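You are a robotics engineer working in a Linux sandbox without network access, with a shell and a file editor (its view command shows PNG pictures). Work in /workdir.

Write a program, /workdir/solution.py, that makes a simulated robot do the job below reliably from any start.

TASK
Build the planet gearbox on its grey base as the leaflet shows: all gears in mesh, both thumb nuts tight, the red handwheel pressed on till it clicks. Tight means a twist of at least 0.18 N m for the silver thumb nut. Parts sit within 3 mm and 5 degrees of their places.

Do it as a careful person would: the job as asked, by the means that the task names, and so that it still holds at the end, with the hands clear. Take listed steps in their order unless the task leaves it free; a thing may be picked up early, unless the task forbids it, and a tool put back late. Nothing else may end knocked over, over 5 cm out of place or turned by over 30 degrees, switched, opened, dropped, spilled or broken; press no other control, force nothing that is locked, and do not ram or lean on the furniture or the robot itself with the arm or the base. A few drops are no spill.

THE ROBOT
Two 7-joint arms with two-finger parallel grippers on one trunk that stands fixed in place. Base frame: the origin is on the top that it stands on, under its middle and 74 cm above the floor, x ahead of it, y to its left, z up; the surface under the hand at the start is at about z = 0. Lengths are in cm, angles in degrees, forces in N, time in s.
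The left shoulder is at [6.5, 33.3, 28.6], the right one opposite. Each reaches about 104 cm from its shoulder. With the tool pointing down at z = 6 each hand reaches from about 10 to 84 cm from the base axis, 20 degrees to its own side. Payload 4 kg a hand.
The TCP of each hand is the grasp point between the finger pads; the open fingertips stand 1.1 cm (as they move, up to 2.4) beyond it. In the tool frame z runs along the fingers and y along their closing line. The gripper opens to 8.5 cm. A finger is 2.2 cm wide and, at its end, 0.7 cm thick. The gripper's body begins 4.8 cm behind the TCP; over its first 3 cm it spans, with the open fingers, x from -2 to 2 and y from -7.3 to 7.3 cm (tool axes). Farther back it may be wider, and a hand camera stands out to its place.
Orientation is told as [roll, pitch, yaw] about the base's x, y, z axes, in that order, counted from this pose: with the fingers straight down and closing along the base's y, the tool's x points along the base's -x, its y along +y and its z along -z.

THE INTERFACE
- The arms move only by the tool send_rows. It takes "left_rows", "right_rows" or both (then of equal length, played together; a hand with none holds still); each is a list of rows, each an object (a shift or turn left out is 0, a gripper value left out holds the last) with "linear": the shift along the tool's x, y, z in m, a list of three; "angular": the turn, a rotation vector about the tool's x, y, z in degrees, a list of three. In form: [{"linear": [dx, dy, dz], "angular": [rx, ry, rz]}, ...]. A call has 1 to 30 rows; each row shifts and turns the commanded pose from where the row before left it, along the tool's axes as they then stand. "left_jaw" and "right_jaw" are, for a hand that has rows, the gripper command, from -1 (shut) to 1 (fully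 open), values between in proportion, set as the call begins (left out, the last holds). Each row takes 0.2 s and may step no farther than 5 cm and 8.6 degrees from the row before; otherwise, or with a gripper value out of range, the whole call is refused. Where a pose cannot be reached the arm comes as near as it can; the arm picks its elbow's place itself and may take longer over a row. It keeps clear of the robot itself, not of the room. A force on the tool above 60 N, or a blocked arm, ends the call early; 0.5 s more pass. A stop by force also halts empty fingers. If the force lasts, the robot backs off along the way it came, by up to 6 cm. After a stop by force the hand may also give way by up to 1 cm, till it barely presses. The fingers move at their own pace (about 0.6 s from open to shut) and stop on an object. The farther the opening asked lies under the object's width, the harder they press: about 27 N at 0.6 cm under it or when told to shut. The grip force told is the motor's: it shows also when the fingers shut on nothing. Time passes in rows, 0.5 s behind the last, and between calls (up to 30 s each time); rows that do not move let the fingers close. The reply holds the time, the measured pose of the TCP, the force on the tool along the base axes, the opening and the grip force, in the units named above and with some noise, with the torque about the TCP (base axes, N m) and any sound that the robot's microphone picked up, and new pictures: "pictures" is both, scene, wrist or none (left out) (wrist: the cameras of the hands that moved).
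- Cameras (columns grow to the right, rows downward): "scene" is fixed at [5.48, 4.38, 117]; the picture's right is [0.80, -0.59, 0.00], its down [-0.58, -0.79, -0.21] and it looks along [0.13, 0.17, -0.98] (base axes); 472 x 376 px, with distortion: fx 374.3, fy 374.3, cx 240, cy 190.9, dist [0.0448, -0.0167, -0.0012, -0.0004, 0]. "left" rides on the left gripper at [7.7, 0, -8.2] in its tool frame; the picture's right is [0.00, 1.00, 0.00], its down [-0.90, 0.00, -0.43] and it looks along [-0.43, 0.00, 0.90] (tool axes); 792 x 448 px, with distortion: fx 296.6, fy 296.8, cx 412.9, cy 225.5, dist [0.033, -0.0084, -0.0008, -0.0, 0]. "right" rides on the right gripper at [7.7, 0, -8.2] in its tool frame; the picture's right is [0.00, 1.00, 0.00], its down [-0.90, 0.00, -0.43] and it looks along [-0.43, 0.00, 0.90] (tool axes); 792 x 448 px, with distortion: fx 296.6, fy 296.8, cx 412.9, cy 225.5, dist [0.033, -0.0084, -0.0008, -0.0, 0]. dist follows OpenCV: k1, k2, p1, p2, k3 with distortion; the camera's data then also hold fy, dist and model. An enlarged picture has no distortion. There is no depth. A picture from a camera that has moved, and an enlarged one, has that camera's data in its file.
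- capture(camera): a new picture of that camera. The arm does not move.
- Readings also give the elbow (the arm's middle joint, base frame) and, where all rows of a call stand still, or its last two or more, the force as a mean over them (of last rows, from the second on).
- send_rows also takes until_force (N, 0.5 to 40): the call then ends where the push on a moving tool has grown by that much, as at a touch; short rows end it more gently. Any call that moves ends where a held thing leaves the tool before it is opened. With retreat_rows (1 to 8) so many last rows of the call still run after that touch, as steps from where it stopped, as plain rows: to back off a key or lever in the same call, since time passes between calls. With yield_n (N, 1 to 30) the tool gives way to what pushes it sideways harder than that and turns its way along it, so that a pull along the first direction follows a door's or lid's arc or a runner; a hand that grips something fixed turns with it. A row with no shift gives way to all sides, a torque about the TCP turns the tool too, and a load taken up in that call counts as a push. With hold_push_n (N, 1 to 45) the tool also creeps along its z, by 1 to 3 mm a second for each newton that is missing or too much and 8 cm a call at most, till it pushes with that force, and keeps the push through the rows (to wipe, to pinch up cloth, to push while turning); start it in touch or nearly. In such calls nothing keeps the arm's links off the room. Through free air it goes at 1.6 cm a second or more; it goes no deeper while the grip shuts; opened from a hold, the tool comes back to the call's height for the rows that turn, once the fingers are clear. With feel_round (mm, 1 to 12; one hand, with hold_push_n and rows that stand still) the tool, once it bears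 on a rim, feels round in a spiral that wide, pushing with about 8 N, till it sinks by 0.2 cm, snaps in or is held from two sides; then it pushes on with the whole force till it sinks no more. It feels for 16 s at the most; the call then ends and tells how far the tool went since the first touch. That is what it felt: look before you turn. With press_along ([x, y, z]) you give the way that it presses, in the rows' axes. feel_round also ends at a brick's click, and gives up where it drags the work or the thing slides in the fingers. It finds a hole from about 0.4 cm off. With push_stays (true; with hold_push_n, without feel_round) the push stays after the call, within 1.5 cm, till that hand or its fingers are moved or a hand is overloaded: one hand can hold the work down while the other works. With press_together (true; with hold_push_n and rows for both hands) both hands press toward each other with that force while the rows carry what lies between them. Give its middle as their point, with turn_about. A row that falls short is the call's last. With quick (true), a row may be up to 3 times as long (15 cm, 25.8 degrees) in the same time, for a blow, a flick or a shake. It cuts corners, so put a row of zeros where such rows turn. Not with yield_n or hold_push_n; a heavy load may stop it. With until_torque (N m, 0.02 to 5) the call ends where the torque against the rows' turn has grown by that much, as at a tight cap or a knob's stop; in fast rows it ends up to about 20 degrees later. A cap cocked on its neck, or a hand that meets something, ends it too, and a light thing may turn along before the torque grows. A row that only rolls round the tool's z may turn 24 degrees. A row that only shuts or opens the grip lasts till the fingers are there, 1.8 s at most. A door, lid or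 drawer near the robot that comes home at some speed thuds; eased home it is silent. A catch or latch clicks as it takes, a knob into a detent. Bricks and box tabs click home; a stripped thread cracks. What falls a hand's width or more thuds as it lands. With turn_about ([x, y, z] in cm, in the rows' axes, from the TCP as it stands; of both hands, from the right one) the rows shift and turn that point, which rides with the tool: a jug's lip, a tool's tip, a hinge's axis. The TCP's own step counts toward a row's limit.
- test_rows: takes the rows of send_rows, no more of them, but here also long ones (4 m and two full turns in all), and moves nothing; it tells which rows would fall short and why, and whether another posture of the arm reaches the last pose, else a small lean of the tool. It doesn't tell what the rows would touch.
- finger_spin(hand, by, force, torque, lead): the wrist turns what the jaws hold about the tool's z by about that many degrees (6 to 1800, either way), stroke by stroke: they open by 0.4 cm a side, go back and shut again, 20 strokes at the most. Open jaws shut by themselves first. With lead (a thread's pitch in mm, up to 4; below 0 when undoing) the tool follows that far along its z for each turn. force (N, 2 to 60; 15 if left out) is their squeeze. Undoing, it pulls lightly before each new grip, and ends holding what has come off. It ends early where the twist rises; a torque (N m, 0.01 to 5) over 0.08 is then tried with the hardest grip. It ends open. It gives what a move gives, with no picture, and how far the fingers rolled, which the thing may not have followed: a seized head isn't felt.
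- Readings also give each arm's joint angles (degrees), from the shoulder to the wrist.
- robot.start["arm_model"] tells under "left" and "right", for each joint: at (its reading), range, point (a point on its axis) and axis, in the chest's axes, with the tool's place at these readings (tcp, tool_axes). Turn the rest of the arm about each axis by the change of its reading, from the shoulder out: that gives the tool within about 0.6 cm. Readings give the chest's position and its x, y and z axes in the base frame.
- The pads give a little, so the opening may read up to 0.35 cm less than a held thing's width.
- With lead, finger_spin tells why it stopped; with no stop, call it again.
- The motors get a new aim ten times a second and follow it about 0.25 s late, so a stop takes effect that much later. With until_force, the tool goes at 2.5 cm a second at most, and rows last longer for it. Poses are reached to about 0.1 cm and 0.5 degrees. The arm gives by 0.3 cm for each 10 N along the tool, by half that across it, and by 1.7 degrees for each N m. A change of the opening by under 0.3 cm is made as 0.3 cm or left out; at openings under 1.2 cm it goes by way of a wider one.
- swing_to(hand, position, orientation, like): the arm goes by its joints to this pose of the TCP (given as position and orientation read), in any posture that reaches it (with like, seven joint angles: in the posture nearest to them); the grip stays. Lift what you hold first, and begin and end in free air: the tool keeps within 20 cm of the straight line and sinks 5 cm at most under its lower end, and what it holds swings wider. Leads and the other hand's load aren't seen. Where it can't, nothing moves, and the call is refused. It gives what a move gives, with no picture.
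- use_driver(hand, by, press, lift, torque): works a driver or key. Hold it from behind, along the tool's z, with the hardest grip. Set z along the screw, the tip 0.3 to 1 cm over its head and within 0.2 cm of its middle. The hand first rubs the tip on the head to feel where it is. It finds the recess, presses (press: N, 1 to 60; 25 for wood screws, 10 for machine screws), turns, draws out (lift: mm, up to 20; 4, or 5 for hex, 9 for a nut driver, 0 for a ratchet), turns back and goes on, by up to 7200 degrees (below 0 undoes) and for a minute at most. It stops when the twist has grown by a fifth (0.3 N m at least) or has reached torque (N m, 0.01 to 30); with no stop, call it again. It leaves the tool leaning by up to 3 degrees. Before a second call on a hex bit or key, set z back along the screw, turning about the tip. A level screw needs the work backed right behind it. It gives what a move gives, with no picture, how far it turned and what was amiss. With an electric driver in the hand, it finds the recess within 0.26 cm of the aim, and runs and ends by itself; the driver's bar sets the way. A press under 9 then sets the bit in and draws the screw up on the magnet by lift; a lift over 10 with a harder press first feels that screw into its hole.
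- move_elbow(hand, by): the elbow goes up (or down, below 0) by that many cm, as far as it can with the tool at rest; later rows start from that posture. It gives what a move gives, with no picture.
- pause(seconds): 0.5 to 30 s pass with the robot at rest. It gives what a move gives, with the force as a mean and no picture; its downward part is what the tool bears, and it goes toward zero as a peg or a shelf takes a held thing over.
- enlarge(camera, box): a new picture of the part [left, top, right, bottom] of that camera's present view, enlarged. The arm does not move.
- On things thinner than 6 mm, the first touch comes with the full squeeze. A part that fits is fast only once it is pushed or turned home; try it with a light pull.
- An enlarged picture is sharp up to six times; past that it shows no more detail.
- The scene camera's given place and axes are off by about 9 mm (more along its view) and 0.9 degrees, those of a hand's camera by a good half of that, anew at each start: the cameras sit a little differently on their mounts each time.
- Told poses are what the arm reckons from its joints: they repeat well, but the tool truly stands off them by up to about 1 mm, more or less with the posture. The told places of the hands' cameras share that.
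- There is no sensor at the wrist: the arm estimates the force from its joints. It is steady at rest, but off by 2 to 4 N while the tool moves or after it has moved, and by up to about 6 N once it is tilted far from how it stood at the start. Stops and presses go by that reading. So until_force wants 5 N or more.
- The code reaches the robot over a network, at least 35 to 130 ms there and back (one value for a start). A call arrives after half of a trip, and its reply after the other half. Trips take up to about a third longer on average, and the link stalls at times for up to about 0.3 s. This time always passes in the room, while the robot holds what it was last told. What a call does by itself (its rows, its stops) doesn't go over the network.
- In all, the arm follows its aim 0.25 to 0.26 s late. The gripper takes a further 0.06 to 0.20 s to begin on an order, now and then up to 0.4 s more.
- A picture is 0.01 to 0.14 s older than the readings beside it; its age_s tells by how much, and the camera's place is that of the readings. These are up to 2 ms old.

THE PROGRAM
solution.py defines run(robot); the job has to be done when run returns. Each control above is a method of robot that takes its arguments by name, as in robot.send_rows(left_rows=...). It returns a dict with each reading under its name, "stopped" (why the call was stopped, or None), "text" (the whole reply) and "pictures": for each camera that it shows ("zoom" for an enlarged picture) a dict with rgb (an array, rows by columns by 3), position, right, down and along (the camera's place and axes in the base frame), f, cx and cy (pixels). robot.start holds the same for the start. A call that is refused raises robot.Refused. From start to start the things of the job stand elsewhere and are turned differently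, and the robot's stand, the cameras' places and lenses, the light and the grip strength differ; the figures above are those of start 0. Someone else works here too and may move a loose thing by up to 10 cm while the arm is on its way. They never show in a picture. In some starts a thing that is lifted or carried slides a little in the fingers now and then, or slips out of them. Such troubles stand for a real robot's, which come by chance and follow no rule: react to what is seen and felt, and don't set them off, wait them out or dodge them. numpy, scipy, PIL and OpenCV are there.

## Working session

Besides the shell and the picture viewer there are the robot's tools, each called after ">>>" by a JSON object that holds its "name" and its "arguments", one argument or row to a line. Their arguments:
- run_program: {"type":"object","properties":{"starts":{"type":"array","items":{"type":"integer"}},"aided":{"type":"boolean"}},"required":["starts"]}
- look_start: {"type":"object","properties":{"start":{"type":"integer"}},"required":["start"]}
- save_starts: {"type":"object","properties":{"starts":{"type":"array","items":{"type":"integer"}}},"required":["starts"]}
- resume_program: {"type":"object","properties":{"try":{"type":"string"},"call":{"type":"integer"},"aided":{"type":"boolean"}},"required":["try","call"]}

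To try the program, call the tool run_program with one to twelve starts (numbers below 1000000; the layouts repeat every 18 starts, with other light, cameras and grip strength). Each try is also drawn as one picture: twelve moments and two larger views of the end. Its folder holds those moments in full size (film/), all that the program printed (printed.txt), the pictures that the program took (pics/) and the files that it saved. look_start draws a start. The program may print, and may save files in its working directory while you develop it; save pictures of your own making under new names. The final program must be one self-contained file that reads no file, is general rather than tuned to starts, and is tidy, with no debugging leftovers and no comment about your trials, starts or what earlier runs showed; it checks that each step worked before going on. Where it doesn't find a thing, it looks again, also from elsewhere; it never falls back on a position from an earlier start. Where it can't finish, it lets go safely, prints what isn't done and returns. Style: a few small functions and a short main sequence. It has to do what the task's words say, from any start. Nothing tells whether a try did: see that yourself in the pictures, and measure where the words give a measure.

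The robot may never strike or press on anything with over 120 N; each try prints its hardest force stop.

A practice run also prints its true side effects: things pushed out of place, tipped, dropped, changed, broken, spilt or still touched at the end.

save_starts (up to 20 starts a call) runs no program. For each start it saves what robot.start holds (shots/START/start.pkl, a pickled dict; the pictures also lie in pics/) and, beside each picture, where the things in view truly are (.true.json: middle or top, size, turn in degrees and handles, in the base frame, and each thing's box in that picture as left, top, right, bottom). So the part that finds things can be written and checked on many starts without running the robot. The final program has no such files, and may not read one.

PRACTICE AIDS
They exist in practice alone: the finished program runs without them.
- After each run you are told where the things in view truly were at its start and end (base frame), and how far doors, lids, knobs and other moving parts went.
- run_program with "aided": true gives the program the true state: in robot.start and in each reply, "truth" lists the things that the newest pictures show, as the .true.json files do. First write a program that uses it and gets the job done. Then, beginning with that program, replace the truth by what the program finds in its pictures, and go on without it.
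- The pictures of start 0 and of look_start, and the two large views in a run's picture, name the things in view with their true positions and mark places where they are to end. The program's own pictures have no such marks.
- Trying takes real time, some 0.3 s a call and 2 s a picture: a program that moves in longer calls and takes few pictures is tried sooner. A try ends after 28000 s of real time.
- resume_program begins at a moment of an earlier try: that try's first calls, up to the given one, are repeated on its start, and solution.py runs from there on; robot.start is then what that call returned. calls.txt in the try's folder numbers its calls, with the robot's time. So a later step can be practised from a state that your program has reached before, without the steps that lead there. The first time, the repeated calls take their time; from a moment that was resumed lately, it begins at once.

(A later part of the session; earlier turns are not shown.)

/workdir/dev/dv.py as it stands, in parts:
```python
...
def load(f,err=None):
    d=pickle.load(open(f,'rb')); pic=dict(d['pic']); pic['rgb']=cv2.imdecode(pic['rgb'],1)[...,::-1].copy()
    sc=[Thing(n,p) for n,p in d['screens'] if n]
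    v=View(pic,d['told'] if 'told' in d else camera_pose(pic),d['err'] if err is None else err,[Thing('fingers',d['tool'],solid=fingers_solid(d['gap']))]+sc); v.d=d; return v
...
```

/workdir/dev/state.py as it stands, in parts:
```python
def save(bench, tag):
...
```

>>> {"name": "run_program", "arguments": {
  "starts": [71,72,73,74,75,76,77,78,79,80]
}}

```text
start 71: the program ran to its end; ended at 2147 s after 988 calls; force stops 0; side effects: none; picture: runs/031_start71/film.png
truly, at the start (base frame, cm): steel axle middle [44.8, -33.5, 2.3], turned -87.0 degrees; blue planet gear middle [39.9, 39.2, 1.2], turned 58.0 degrees; steel axle middle [34.7, -29.4, 2.3], turned 165.0 degrees; blue planet gear middle [-0.1, 17.6, 1.2], turned 103.0 degrees; steel axle middle [38.8, -10.7, 2.3], turned 75.0 degrees; orange sun gear middle [38.2, -36.0, 3.3], turned -75.0 degrees; plywood ring gear middle [32.4, 25.8, 0.7], turned 6.0 degrees; clear bridge plate middle [50.5, -24.8, 0.5], turned 177.0 degrees; black spacer middle [20.6, -15.8, 1.3], turned -56.0 degrees; black spacer middle [9.6, -14.9, 1.3], turned 111.0 degrees; brass collar bush middle [14.3, -18.4, 0.9], turned -27.0 degrees; silver thumb nut middle [43.4, -16.5, 0.9], turned 154.0 degrees; silver thumb nut middle [30.2, -43.0, 0.9], turned 12.0 degrees; red handwheel middle [41.8, -43.8, 1.2], turned 94.0 degrees; gearbox leaflet middle [52.6, 10.2, 13.3], turned -93.0 degrees; axle holder middle [29.3, -23.0, 0.8], turned -90.0 degrees
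truly, at the end (base frame, cm): steel axle middle [27.5, -0.6, 2.7], turned -28.0 degrees; blue planet gear middle [27.5, 5.6, 2.8], turned -15.0 degrees; steel axle middle [27.5, 5.6, 2.7], turned 124.0 degrees; blue planet gear middle [32.9, 2.5, 2.8], turned 105.0 degrees; steel axle middle [32.9, 2.5, 2.7], turned 59.0 degrees; blue planet gear middle [27.5, -0.6, 2.8], turned -46.0 degrees; orange sun gear middle [29.3, 2.5, 3.9], turned -30.0 degrees; plywood ring gear middle [29.3, 2.5, 2.3], turned -10.0 degrees; clear bridge plate middle [30.2, 2.5, 4.5], turned -90.0 degrees; black spacer middle [29.3, -6.4, 2.8], turned -72.0 degrees; black spacer middle [29.4, 11.3, 2.8], turned 114.0 degrees; brass collar bush middle [29.3, 2.5, 5.0], turned 2.0 degrees; silver thumb nut middle [29.3, -6.3, 5.8], turned -164.0 degrees; silver thumb nut middle [29.3, 11.3, 5.8], turned 71.0 degrees; red handwheel middle [29.3, 2.5, 7.3], turned 169.0 degrees
Setback in fitting the axle: the axle has slipped.
The gearbox is built.

start 72: the program ran to its end; ended at 2192 s after 1020 calls; force stops 0; side effects: none; picture: runs/031_start72/film.png
truly, at the start (base frame, cm): steel axle middle [50.5, -24.2, 2.3], turned -122.0 degrees; steel axle middle [16.9, -3.7, 2.3], turned 143.0 degrees; blue planet gear middle [14.6, 63.3, 1.2], turned 115.0 degrees; steel axle middle [37.7, 2.1, 2.3], turned -12.0 degrees; blue planet gear middle [47.5, 57.0, 1.2], turned -158.0 degrees; orange sun gear middle [48.6, 14.8, 1.8], turned 64.0 degrees; plywood ring gear middle [30.8, 47.0, 0.7], turned -118.0 degrees; clear bridge plate middle [44.5, -4.4, 0.5], turned -91.0 degrees; black spacer middle [23.7, 0.3, 1.3], turned -69.0 degrees; black spacer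 middle [28.0, 8.6, 1.3], turned -17.0 degrees; brass collar bush middle [11.7, -10.6, 0.9], turned 116.0 degrees; silver thumb nut middle [18.6, -11.6, 0.9], turned -174.0 degrees; silver thumb nut middle [22.1, 9.5, 0.9], turned 99.0 degrees; red handwheel middle [34.4, -21.8, 1.2], turned -24.0 degrees; gearbox leaflet middle [60.9, 21.4, 13.3], turned -87.0 degrees; axle holder middle [34.3, -3.0, 0.8], turned -90.0 degrees
truly, at the end (base frame, cm): steel axle middle [32.5, 19.3, 2.7], turned -78.0 degrees; blue planet gear middle [37.9, 22.5, 2.8], turned 135.0 degrees; steel axle middle [32.5, 25.6, 2.7], turned 126.0 degrees; blue planet gear middle [32.5, 19.4, 2.8], turned -74.0 degrees; steel axle middle [37.9, 22.5, 2.7], turned 8.0 degrees; blue planet gear middle [32.5, 25.6, 2.8], turned 106.0 degrees; orange sun gear middle [34.3, 22.5, 3.9], turned -1.0 degrees; plywood ring gear middle [34.3, 22.5, 2.3], turned 160.0 degrees; clear bridge plate middle [35.2, 22.5, 4.5], turned -90.0 degrees; black spacer middle [34.2, 31.3, 2.8], turned -39.0 degrees; black spacer middle [34.4, 13.7, 2.8], turned -31.0 degrees; brass collar bush middle [34.3, 22.5, 5.0], turned 176.0 degrees; silver thumb nut middle [34.3, 31.3, 5.8], turned -139.0 degrees; silver thumb nut middle [34.3, 13.7, 5.8], turned 74.0 degrees; red handwheel middle [34.3, 22.5, 7.3], turned 7.0 degrees
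Setback in fitting the planet: the planet is not where it was.
The gearbox is built.

start 73: the program ran to its end; ended at 2493 s after 1027 calls; force stops 0; side effects: none; picture: runs/031_start73/film.png
truly, at the start (base frame, cm): steel axle middle [37.9, -28.8, 2.3], turned 49.0 degrees; steel axle middle [42.3, -17.3, 2.3], turned -113.0 degrees; blue planet gear middle [21.0, 26.8, 1.2], turned -150.0 degrees; steel axle middle [45.8, 10.2, 2.3], turned -43.0 degrees; blue planet gear middle [32.6, 51.2, 1.2], turned 13.0 degrees; orange sun gear middle [46.7, 1.7, 3.3], turned -12.0 degrees; plywood ring gear middle [37.7, 36.9, 0.7], turned 161.0 degrees; clear bridge plate middle [55.3, -13.0, 0.5], turned -148.0 degrees; black spacer middle [22.3, -20.7, 1.3], turned 170.0 degrees; black spacer middle [40.7, -5.6, 1.3], turned -117.0 degrees; brass collar bush middle [19.5, 3.9, 0.9], turned -29.0 degrees; silver thumb nut middle [16.7, -13.7, 0.9], turned -127.0 degrees; silver thumb nut middle [14.5, -7.3, 0.9], turned 103.0 degrees; red handwheel middle [47.9, -26.2, 1.2], turned -21.0 degrees; gearbox leaflet middle [61.6, 20.8, 13.3], turned -92.0 degrees; axle holder middle [34.3, -13.0, 0.8], turned -90.0 degrees
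truly, at the end (base frame, cm): steel axle middle [32.5, 9.4, 2.7], turned 97.0 degrees; blue planet gear middle [32.5, 9.4, 2.8], turned -106.0 degrees; steel axle middle [32.5, 15.6, 2.7], turned -68.0 degrees; blue planet gear middle [37.9, 12.5, 2.8], turned 137.0 degrees; steel axle middle [37.9, 12.5, 2.7], turned -42.0 degrees; blue planet gear middle [32.5, 15.6, 2.8], turned -75.0 degrees; orange sun gear middle [34.3, 12.5, 3.9], turned -30.0 degrees; plywood ring gear middle [34.2, 12.6, 2.3], turned 130.0 degrees; clear bridge plate middle [35.3, 12.5, 4.5], turned -90.0 degrees; black spacer middle [34.3, 3.6, 2.8], turned -175.0 degrees; brass collar bush middle [34.3, 12.5, 5.0], turned 39.0 degrees; silver thumb nut middle [34.3, 21.3, 5.8], turned -101.0 degrees; silver thumb nut middle [34.3, 3.7, 5.8], turned 86.0 degrees; red handwheel middle [34.3, 12.5, 7.3], turned 23.0 degrees
Setback in fitting the planet: the planet has slipped.
Setback in fitting the ring: the ring is not where it was.
Setback in fitting the ring: the ring has slipped.
Setback in fitting the bush: stopped in row 5 (left hand): the held thing left the tool; the commanded pose is now the measured one.
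The gearbox is built.

start 74: the program ran to its end; ended at 2038 s after 897 calls; force stops 0; side effects: none; picture: runs/031_start74/film.png
truly, at the start (base frame, cm): steel axle middle [47.0, 11.5, 2.3], turned -116.0 degrees; blue planet gear middle [44.5, 45.0, 1.2], turned -18.0 degrees; steel axle middle [58.6, -23.5, 2.3], turned 23.0 degrees; blue planet gear middle [41.4, 37.2, 1.2], turned 59.0 degrees; steel axle middle [30.9, -26.4, 2.3], turned 10.0 degrees; orange sun gear middle [27.4, -36.5, 3.3], turned -88.0 degrees; plywood ring gear middle [27.0, 31.9, 0.7], turned 68.0 degrees; clear bridge plate middle [44.1, -13.0, 0.5], turned -90.0 degrees; black spacer middle [42.0, 0.3, 1.3], turned -90.0 degrees; black spacer middle [26.8, -1.0, 1.3], turned -114.0 degrees; brass collar bush middle [55.5, -14.7, 0.9], turned 16.0 degrees; silver thumb nut middle [47.1, 2.9, 0.9], turned -19.0 degrees; silver thumb nut middle [22.2, -15.0, 0.9], turned 75.0 degrees; red handwheel middle [36.1, -37.0, 1.2], turned -100.0 degrees; gearbox leaflet middle [61.9, 11.0, 13.3], turned -87.0 degrees; axle holder middle [34.3, -13.0, 0.8], turned -90.0 degrees
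truly, at the end (base frame, cm): steel axle middle [37.9, 12.5, 2.7], turned -117.0 degrees; blue planet gear middle [32.5, 15.6, 2.8], turned -103.0 degrees; steel axle middle [32.5, 9.4, 2.7], turned 83.0 degrees; blue planet gear middle [37.9, 12.5, 2.8], turned 43.0 degrees; steel axle middle [32.5, 15.6, 2.7], turned 55.0 degrees; blue planet gear middle [32.5, 9.4, 2.8], turned -75.0 degrees; orange sun gear middle [34.3, 12.5, 3.9], turned 60.0 degrees; plywood ring gear middle [34.2, 12.4, 2.3], turned 40.0 degrees; clear bridge plate middle [35.2, 12.5, 4.5], turned -90.0 degrees; black spacer middle [34.3, 3.7, 2.8], turned -120.0 degrees; black spacer middle [34.3, 21.3, 2.8], turned -83.0 degrees; brass collar bush middle [34.3, 12.5, 5.0], turned 92.0 degrees; silver thumb nut middle [34.3, 3.7, 5.8], turned -54.0 degrees; silver thumb nut middle [34.3, 21.3, 5.8], turned 100.0 degrees; red handwheel middle [34.3, 12.5, 7.3], turned -25.0 degrees
The gearbox is built.

start 75: the program ran to its end; ended at 1979 s after 909 calls; force stops 0; side effects: none; picture: runs/031_start75/film.png
truly, at the start (base frame, cm): steel axle middle [44.0, -2.3, 2.3], turned 130.0 degrees; blue planet gear middle [30.9, 35.5, 1.2], turned -135.0 degrees; steel axle middle [26.0, 12.4, 2.3], turned 17.0 degrees; blue planet gear middle [44.9, 43.7, 1.2], turned 151.0 degrees; steel axle middle [48.3, 0.0, 2.3], turned -39.0 degrees; blue planet gear middle [35.5, 59.0, 1.2], turned 128.0 degrees; orange sun gear middle [51.1, -14.1, 3.3], turned -108.0 degrees; plywood ring gear middle [15.1, 54.9, 0.7], turned 13.0 degrees; clear bridge plate middle [52.1, -25.0, 0.5], turned 104.0 degrees; black spacer middle [19.0, -3.2, 1.3], turned 155.0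 degrees; black spacer middle [20.0, 25.5, 1.3], turned 95.0 degrees; brass collar bush middle [16.6, -9.3, 0.9], turned 132.0 degrees; silver thumb nut middle [24.3, -21.6, 0.9], turned -5.0 degrees; silver thumb nut middle [22.3, -27.0, 0.9], turned -180.0 degrees; red handwheel middle [16.0, -20.4, 1.2], turned -11.0 degrees; gearbox leaflet middle [61.9, 13.7, 13.3], turned -91.0 degrees
truly, at the end (base frame, cm): steel axle middle [32.5, 9.4, 2.7], turned 130.0 degrees; blue planet gear middle [37.9, 12.5, 2.8], turned -136.0 degrees; steel axle middle [37.9, 12.5, 2.7], turned 17.0 degrees; blue planet gear middle [32.5, 15.6, 2.8], turned 75.0 degrees; steel axle middle [32.5, 15.6, 2.7], turned -38.0 degrees; blue planet gear middle [32.5, 9.4, 2.8], turned -15.0 degrees; orange sun gear middle [34.3, 12.5, 3.9], turned -90.0 degrees; plywood ring gear middle [34.3, 12.5, 2.3], turned 40.0 degrees; clear bridge plate middle [35.2, 12.5, 4.5], turned -90.0 degrees; black spacer middle [34.3, 21.3, 2.8], turned 109.0 degrees; silver thumb nut middle [34.3, 3.7, 5.8], turned -17.0 degrees; silver thumb nut middle [34.3, 21.3, 5.8], turned -160.0 degrees; red handwheel middle [34.3, 12.5, 7.3], turned 35.0 degrees
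Setback in fitting the axle: the axle is not where it was.
Setback in fitting the ring: the ring is not where it was.
The gearbox is built.

start 76: the program ran to its end; ended at 2473 s after 1081 calls; force stops 0; side effects: none; picture: runs/031_start76/film.png
truly, at the start (base frame, cm): steel axle middle [18.2, 23.0, 2.3], turned 90.0 degrees; blue planet gear middle [9.9, 45.6, 1.2], turned 132.0 degrees; steel axle middle [27.5, 4.4, 2.3], turned -73.0 degrees; blue planet gear middle [21.6, 45.3, 1.2], turned 75.0 degrees; steel axle middle [58.5, 2.7, 2.3], turned -158.0 degrees; orange sun gear middle [27.8, -11.7, 3.3], turned 88.0 degrees; plywood ring gear middle [36.9, 46.1, 0.7], turned 110.0 degrees; clear bridge plate middle [43.1, -1.6, 0.5], turned -89.0 degrees; black spacer middle [27.1, -0.9, 1.3], turned -177.0 degrees; black spacer middle [21.1, 35.8, 1.3], turned 54.0 degrees; brass collar bush middle [51.5, -24.6, 0.9], turned 123.0 degrees; silver thumb nut middle [41.7, -29.1, 0.9], turned -176.0 degrees; silver thumb nut middle [30.5, -21.7, 0.9], turned -96.0 degrees; red handwheel middle [19.0, -14.0, 1.2], turned 105.0 degrees; gearbox leaflet middle [61.1, 31.2, 13.3], turned -89.0 degrees; axle holder middle [34.3, -3.0, 0.8], turned -90.0 degrees
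truly, at the end (base frame, cm): steel axle middle [37.9, 22.5, 2.7], turned 89.0 degrees; blue planet gear middle [32.5, 25.6, 2.8], turned 15.0 degrees; steel axle middle [32.5, 25.6, 2.7], turned -73.0 degrees; blue planet gear middle [37.9, 22.5, 2.8], turned -15.0 degrees; steel axle middle [32.5, 19.4, 2.7], turned -83.0 degrees; blue planet gear middle [32.5, 19.4, 2.8], turned 166.0 degrees; orange sun gear middle [34.3, 22.5, 3.9], turned 120.0 degrees; plywood ring gear middle [34.3, 22.5, 2.3], turned 90.0 degrees; clear bridge plate middle [35.3, 22.5, 4.5], turned -90.0 degrees; black spacer middle [34.3, 13.7, 2.8], turned 155.0 degrees; black spacer middle [34.4, 31.3, 2.8], turned 55.0 degrees; silver thumb nut middle [34.3, 31.3, 5.8], turned 67.0 degrees; silver thumb nut middle [34.3, 13.7, 5.8], turned -94.0 degrees; red handwheel middle [34.3, 22.5, 7.3], turned 165.0 degrees
Setback in fitting the axle: the axle is not where it was.
Setback in fitting the axle: the axle is not where it was.
The gearbox is built.

start 77: the program ran to its end; ended at 2093 s after 984 calls; force stops 0; side effects: none; picture: runs/031_start77/film.png
truly, at the start (base frame, cm): steel axle middle [21.1, -19.3, 2.3], turned 10.0 degrees; blue planet gear middle [40.1, 5.5, 1.2], turned 42.0 degrees; steel axle middle [25.0, -64.8, 2.3], turned 42.0 degrees; blue planet gear middle [39.2, 26.0, 1.2], turned -123.0 degrees; orange sun gear middle [35.0, -25.9, 2.9], turned -127.0 degrees; plywood ring gear middle [27.1, 7.9, 0.7], turned -99.0 degrees; clear bridge plate middle [39.1, -38.0, 0.5], turned -90.0 degrees; black spacer middle [46.5, -43.8, 1.3], turned 16.0 degrees; brass collar bush middle [17.1, -49.6, 0.9], turned 127.0 degrees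; silver thumb nut middle [49.6, -34.3, 0.9], turned -128.0 degrees; silver thumb nut middle [40.7, -19.8, 0.9], turned 36.0 degrees; red handwheel middle [13.5, -57.1, 1.2], turned -164.0 degrees; gearbox leaflet middle [55.9, -4.4, 13.3], turned -95.0 degrees; axle holder middle [29.3, -38.0, 0.8], turned -90.0 degrees
truly, at the end (base frame, cm): steel axle middle [32.9, -12.5, 2.7], turned 9.0 degrees; blue planet gear middle [32.9, -12.5, 2.8], turned -15.0 degrees; steel axle middle [27.5, -9.4, 2.7], turned -97.0 degrees; blue planet gear middle [27.5, -15.6, 2.8], turned -134.0 degrees; blue planet gear middle [27.5, -9.4, 2.8], turned -164.0 degrees; orange sun gear middle [29.3, -12.5, 3.9], turned 29.0 degrees; plywood ring gear middle [29.3, -12.5, 2.3], turned 170.0 degrees; clear bridge plate middle [30.2, -12.4, 4.5], turned -90.0 degrees; black spacer middle [29.2, -21.3, 2.8], turned 150.0 degrees; black spacer middle [29.3, -3.7, 2.8], turned 120.0 degrees; brass collar bush middle [29.3, -12.5, 5.0], turned -154.0 degrees; silver thumb nut middle [29.3, -3.7, 5.8], turned -104.0 degrees; silver thumb nut middle [29.3, -21.3, 5.8], turned 102.0 degrees; red handwheel middle [29.3, -12.5, 7.3], turned -40.0 degrees
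Setback in fitting the wheel: stopped (right hand): the held thing left the tool; the commanded pose is now the measured one.
The gearbox is built.

start 78: the program ran to its end; ended at 2078 s after 944 calls; force stops 0; side effects: none; picture: runs/031_start78/film.png
truly, at the start (base frame, cm): steel axle middle [52.7, -14.3, 2.3], turned -97.0 degrees; blue planet gear middle [18.6, 45.5, 1.2], turned 150.0 degrees; steel axle middle [47.1, 23.7, 2.3], turned -108.0 degrees; blue planet gear middle [18.8, 37.5, 1.2], turned -126.0 degrees; steel axle middle [45.2, 7.0, 2.3], turned -82.0 degrees; blue planet gear middle [24.0, 26.7, 1.2], turned 63.0 degrees; orange sun gear middle [18.9, -25.6, 3.3], turned 16.0 degrees; plywood ring gear middle [43.4, 50.6, 0.7], turned -117.0 degrees; clear bridge plate middle [44.1, -13.0, 0.5], turned -90.0 degrees; black spacer middle [49.5, -28.8, 1.3], turned 30.0 degrees; black spacer middle [17.1, -35.2, 1.3], turned 155.0 degrees; brass collar bush middle [37.4, -36.3, 0.9], turned 128.0 degrees; silver thumb nut middle [46.2, 0.9, 0.9], turned 41.0 degrees; red handwheel middle [24.1, -14.9, 1.2], turned -74.0 degrees; gearbox leaflet middle [60.9, 13.4, 13.3], turned -90.0 degrees; axle holder middle [34.3, -13.0, 0.8], turned -90.0 degrees
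truly, at the end (base frame, cm): steel axle middle [32.5, 9.4, 2.7], turned 68.0 degrees; blue planet gear middle [32.5, 9.4, 2.8], turned 134.0 degrees; steel axle middle [32.5, 15.6, 2.7], turned -108.0 degrees; blue planet gear middle [32.5, 15.6, 2.8], turned -165.0 degrees; steel axle middle [37.9, 12.5, 2.7], turned -68.0 degrees; blue planet gear middle [37.9, 12.5, 2.8], turned -15.0 degrees; orange sun gear middle [34.3, 12.5, 3.9], turned 1.0 degrees; plywood ring gear middle [34.3, 12.5, 2.3], turned 180.0 degrees; clear bridge plate middle [35.3, 12.5, 4.5], turned -90.0 degrees; black spacer middle [34.4, 3.7, 2.8], turned 119.0 degrees; black spacer middle [34.4, 21.3, 2.8], turned 50.0 degrees; brass collar bush middle [34.3, 12.5, 5.0], turned -172.0 degrees; silver thumb nut middle [34.3, 21.3, 5.8], turned 70.0 degrees; silver thumb nut middle [34.3, 3.7, 5.8], turned -40.0 degrees; red handwheel middle [34.3, 12.5, 7.3], turned -44.0 degrees
Setback in fitting the axle: the axle is not where it was.
The gearbox is built.

start 79: the program ran to its end; ended at 2156 s after 998 calls; force stops 0; side effects: none; picture: runs/031_start79/film.png
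truly, at the start (base frame, cm): steel axle middle [65.4, -15.1, 2.3], turned 8.0 degrees; steel axle middle [28.0, -4.3, 0.6], turned -108.0 degrees; blue planet gear middle [47.0, 27.2, 1.2], turned 14.0 degrees; steel axle middle [23.0, -17.6, 2.3], turned -113.0 degrees; blue planet gear middle [28.0, 54.7, 1.2], turned 178.0 degrees; orange sun gear middle [26.1, -7.6, 3.3], turned 104.0 degrees; plywood ring gear middle [30.3, 36.4, 0.7], turned 35.0 degrees; clear bridge plate middle [44.1, -14.6, 0.5], turned -86.0 degrees; black spacer middle [46.4, 18.8, 1.3], turned -138.0 degrees; black spacer middle [18.4, 17.5, 1.3], turned 83.0 degrees; brass collar bush middle [46.5, -29.0, 0.9], turned -68.0 degrees; silver thumb nut middle [48.8, 12.8, 0.9], turned 23.0 degrees; silver thumb nut middle [28.1, -28.9, 0.9], turned -121.0 degrees; gearbox leaflet middle [62.6, 10.7, 13.3], turned -88.0 degrees; axle holder middle [34.7, -14.4, 0.8], turned -89.0 degrees
truly, at the end (base frame, cm): steel axle middle [32.5, 15.6, 2.7], turned 158.0 degrees; blue planet gear middle [32.5, 9.4, 2.8], turned 163.0 degrees; steel axle middle [32.5, 9.4, 2.7], turned -11.0 degrees; blue planet gear middle [37.9, 12.5, 2.8], turned 75.0 degrees; steel axle middle [37.9, 12.5, 2.7], turned -67.0 degrees; blue planet gear middle [32.5, 15.6, 2.8], turned 75.0 degrees; orange sun gear middle [34.3, 12.5, 3.9], turned 149.0 degrees; plywood ring gear middle [34.3, 12.6, 2.3], turned 40.0 degrees; clear bridge plate middle [35.2, 12.5, 4.5], turned -90.0 degrees; black spacer middle [34.3, 3.7, 2.8], turned -110.0 degrees; black spacer middle [34.3, 21.3, 2.8], turned 98.0 degrees; brass collar bush middle [34.3, 12.5, 5.0], turned -10.0 degrees; silver thumb nut middle [34.3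, 3.7, 5.8], turned -93.0 degrees; silver thumb nut middle [34.3, 21.3, 5.8], turned -101.0 degrees; red handwheel middle [34.3, 12.5, 7.3], turned 14.0 degrees
Setback in fitting the nut: the fingers did not get the nut.
The gearbox is built.

start 80: the program ran to its end; ended at 2473 s after 1162 calls; force stops 0; side effects: none; picture: runs/031_start80/film.png
truly, at the start (base frame, cm): steel axle middle [23.8, -36.5, 2.3], turned 135.0 degrees; blue planet gear middle [13.3, 24.4, 1.2], turned -33.0 degrees; steel axle middle [29.9, -7.1, 1.7], turned -64.0 degrees; blue planet gear middle [30.5, 50.5, 1.2], turned 168.0 degrees; steel axle middle [21.2, -8.3, 2.3], turned -12.0 degrees; blue planet gear middle [43.1, 43.3, 1.2], turned -57.0 degrees; orange sun gear middle [6.8, -16.6, 3.3], turned 129.0 degrees; plywood ring gear middle [33.7, 28.8, 0.7], turned 42.0 degrees; clear bridge plate middle [37.9, -21.4, 0.5], turned -86.0 degrees; black spacer middle [40.5, 1.4, 1.3], turned 118.0 degrees; black spacer middle [47.8, -15.3, 1.3], turned 126.0 degrees; brass collar bush middle [5.9, -23.1, 0.9], turned -111.0 degrees; silver thumb nut middle [15.6, -17.1, 0.9], turned 159.0 degrees; silver thumb nut middle [9.9, -3.7, 0.9], turned -67.0 degrees; red handwheel middle [30.9, -42.0, 1.2], turned 34.0 degrees; gearbox leaflet middle [56.3, 12.3, 13.3], turned -89.0 degrees
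truly, at the end (base frame, cm): steel axle middle [27.5, 10.6, 2.7], turned 45.0 degrees; blue planet gear middle [32.9, 7.5, 2.8], turned 14.0 degrees; steel axle middle [27.5, 4.4, 2.7], turned 102.0 degrees; blue planet gear middle [27.5, 4.4, 2.8], turned 15.0 degrees; steel axle middle [32.9, 7.5, 2.7], turned 18.0 degrees; blue planet gear middle [27.5, 10.6, 2.8], turned -134.0 degrees; orange sun gear middle [29.3, 7.5, 3.9], turned 90.0 degrees; plywood ring gear middle [29.3, 7.4, 2.3], turned 100.0 degrees; clear bridge plate middle [30.3, 7.5, 4.5], turned -90.0 degrees; black spacer middle [29.3, -1.3, 2.8], turned -144.0 degrees; black spacer middle [29.4, 16.3, 2.8], turned -115.0 degrees; brass collar bush middle [29.3, 7.5, 5.0], turned 131.0 degrees; silver thumb nut middle [29.3, 16.3, 5.8], turned -178.0 degrees; silver thumb nut middle [29.3, -1.3, 5.8], turned -121.0 degrees; red handwheel middle [29.3, 7.5, 7.3], turned -147.0 degrees
Setback in fitting the axle: the axle is not where it was.
Setback in fitting the spacer: stopped (right hand): the held thing left the tool; the commanded pose is now the measured one.
Setback in fitting the wheel: stopped in row 4 (right hand): the held thing left the tool; the commanded pose is now the measured one.
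The gearbox is built.
```

```bash
cd /workdir; cmp solution.py runs/031_start80/solution.py && echo same; python3 - <<'E'
import glob,os,cv2,json,numpy as np
def pics(s):
    return sorted(glob.glob(f'runs/031_start{s}/pics/*_zoom.png'),key=lambda p:int(os.path.basename(p).split('_')[0]))
def aimed(s,pt,before=None):
    out=[]
    for p in pics(s):
        j=json.load(open(p[:-3]+'json')); d=np.array(pt)-j['position']; z=d@j['along']
        u,v=j['cx']+j['f']*(d@j['right'])/z, j['cy']+j['f']*(d@j['down'])/z
        if z>0 and abs(u-396)<14 and abs(v-224)<14 and j['f']/z>55: out.append(p)
    return out
ims=[]
def add(p,t):
    im=cv2.resize(cv2.imread(p),(300,170)); cv2.putText(im,t,(4,16),0,.5,(0,255,255),2); ims.append(im)
for s in range(71,81): add(pics(s)[-1],f'{s} end')
for s,pt,t in ((75,(34.3,12.5,4.95),'bush'),(76,(34.3,22.5,4.95),'bush'),(73,(34.3,21.3,2.85),'spacer'),(75,(34.3,3.7,2.85),'spacer'),(77,(27.5,-15.6,2.8),'axle')):
    a=aimed(s,pt); print(s,t,len(a))
    if a: add(a[-1],f'{s} {t}')
while len(ims)%5: ims.append(ims[0]*0)
cv2.imwrite('/tmp/a.png',np.vstack([np.hstack(ims[i:i+5]) for i in range(0,len(ims),5)]))
E
```

```text
same
75 bush 0
76 bush 0
73 spacer 0
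75 spacer 0
77 axle 4
```

View /tmp/a.png

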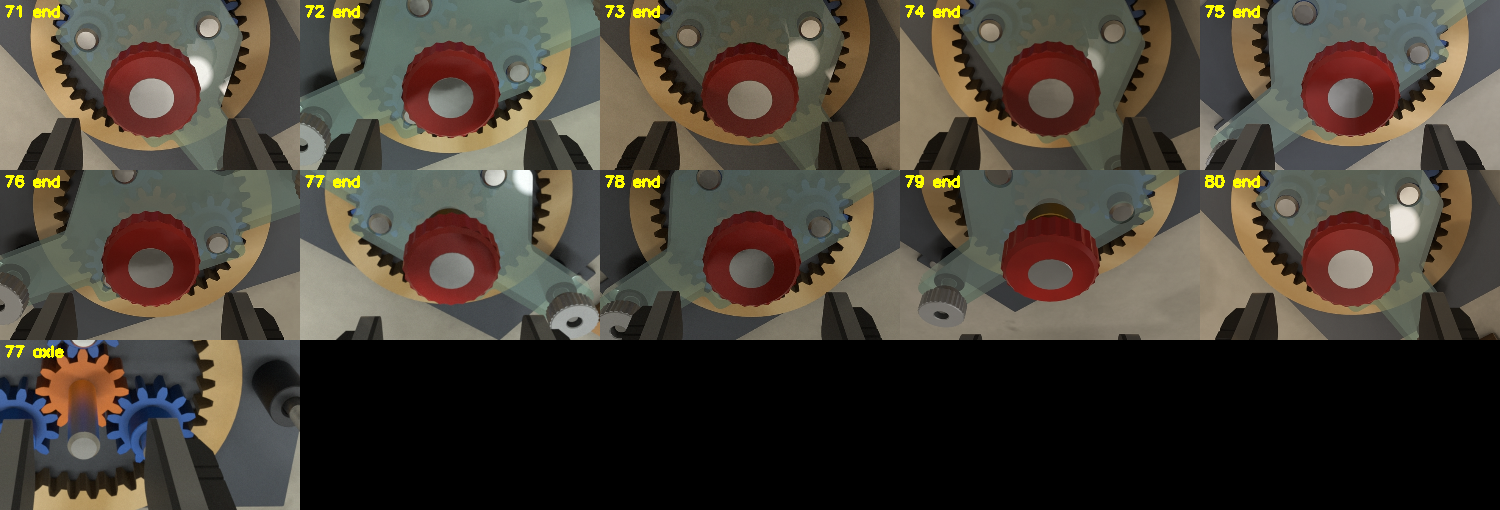

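```bash
cd /workdir && wc -l solution.py && python3 -m py_compile solution.py && echo compiled; ls runs | tail -12; for s in 73 75 76 77; do d=runs/031_start$s; echo "== $d"; ls $d; ls $d/pics | wc -l; done; for f in runs/031_start71/solution.py; do [ -f $f ] && cmp $f solution.py && echo same; done
```

```text
1535 solution.py
compiled
030_start59
030_start60
031_start71
031_start72
031_start73
031_start74
031_start75
031_start76
031_start77
031_start78
031_start79
031_start80
== runs/031_start73
calls.txt
film
film.png
pics
printed.txt
solution.py
358
== runs/031_start75
calls.txt
film
film.png
pics
printed.txt
solution.py
324
== runs/031_start76
calls.txt
film
film.png
pics
printed.txt
solution.py
364
== runs/031_start77
calls.txt
film
film.png
pics
printed.txt
solution.py
348
same
```

```bash
cd /workdir && for s in 71 72 73 74 75 76 77 78 79 80; do echo "== $s"; cat runs/031_start$s/printed.txt | head -30; done
```

```text
== 71
Setback in fitting the axle: the axle has slipped.
The gearbox is built.
== 72
Setback in fitting the planet: the planet is not where it was.
The gearbox is built.
== 73
Setback in fitting the planet: the planet has slipped.
Setback in fitting the ring: the ring is not where it was.
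Setback in fitting the ring: the ring has slipped.
Setback in fitting the bush: stopped in row 5 (left hand): the held thing left the tool; the commanded pose is now the measured one.
The gearbox is built.
== 74
The gearbox is built.
== 75
Setback in fitting the axle: the axle is not where it was.
Setback in fitting the ring: the ring is not where it was.
The gearbox is built.
== 76
Setback in fitting the axle: the axle is not where it was.
Setback in fitting the axle: the axle is not where it was.
The gearbox is built.
== 77
Setback in fitting the wheel: stopped (right hand): the held thing left the tool; the commanded pose is now the measured one.
The gearbox is built.
== 78
Setback in fitting the axle: the axle is not where it was.
The gearbox is built.
== 79
Setback in fitting the nut: the fingers did not get the nut.
The gearbox is built.
== 80
Setback in fitting the axle: the axle is not where it was.
Setback in fitting the spacer: stopped (right hand): the held thing left the tool; the commanded pose is now the measured one.
Setback in fitting the wheel: stopped in row 4 (right hand): the held thing left the tool; the commanded pose is now the measured one.
The gearbox is built.
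```

```bash
cd /workdir && ls runs/031_start75/film; ls runs/031_start75/pics | head -20; grep -n -i "capture\|enlarge" runs/031_start75/calls.txt | head -12; head -c 700 runs/031_start75/pics/$(ls runs/031_start75/pics | grep json | sed -n 20p)
```

```text
00_0s.png
01_58s.png
02_95s.png
03_164s.png
04_297s.png
05_421s.png
06_649s.png
07_849s.png
08_1078s.png
09_1333s.png
10_1613s.png
11_1979s.png
000_left.json
000_left.png
000_right.json
000_right.png
000_scene.json
000_scene.png
008_zoom.json
008_zoom.png
018_zoom.json
018_zoom.png
022_zoom.json
022_zoom.png
026_zoom.json
026_zoom.png
030_zoom.json
030_zoom.png
034_zoom.json
034_zoom.png
038_zoom.json
038_zoom.png
6:6 21.2 s enlarge
14:14 36.0 s enlarge
17:17 42.4 s enlarge
20:20 46.7 s enlarge
23:23 53.8 s enlarge
26:26 57.8 s enlarge
29:29 64.7 s enlarge
43:43 89.3 s enlarge
46:46 96.4 s enlarge
49:49 100.0 s enlarge
53:53 109.0 s enlarge
57:57 113.6 s enlarge
{"position": [35.48, 53.95, 36.14], "right": [-0.9851, -0.1719, -0.0015], "down": [-0.1559, 0.8894, 0.4297], "along": [-0.0725, 0.4235, -0.903], "f": 1626.2, "cx": 457.9, "cy": 754.1, "age_s": 0.045}
```

View /workdir/runs/031_start75/film.png

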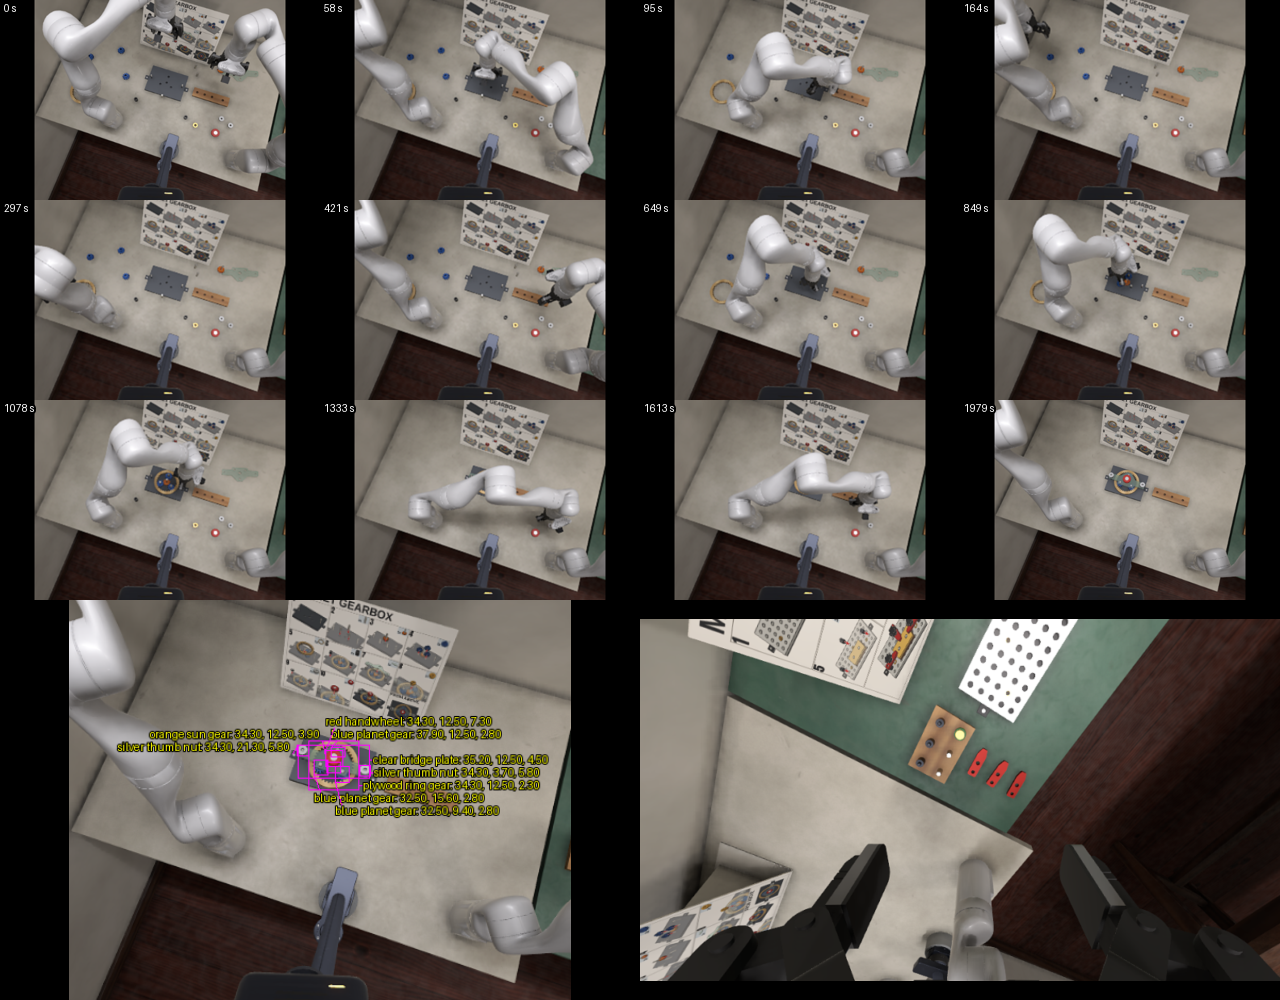

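```bash
cd /workdir && cat > /tmp/late.py <<'E'
import glob,sys
from PIL import Image, ImageDraw
for s in (73,75,76,77):
    fs=sorted(glob.glob(f'runs/031_start{s}/pics/*.png'), key=lambda f:int(f.split('/')[-1].split('_')[0]))[-48:]
    W,H=240,170
    im=Image.new('RGB',(8*W,6*H))
    for i,f in enumerate(fs):
        p=Image.open(f).convert('RGB'); p.thumbnail((W,H))
        ImageDraw.Draw(p).text((2,2),f.split('/')[-1],fill=(255,255,0))
        im.paste(p,((i%8)*W,(i//8)*H))
    im.save(f'/tmp/late{s}.png')
E
python3 /tmp/late.py
```

```text
(no output)
```

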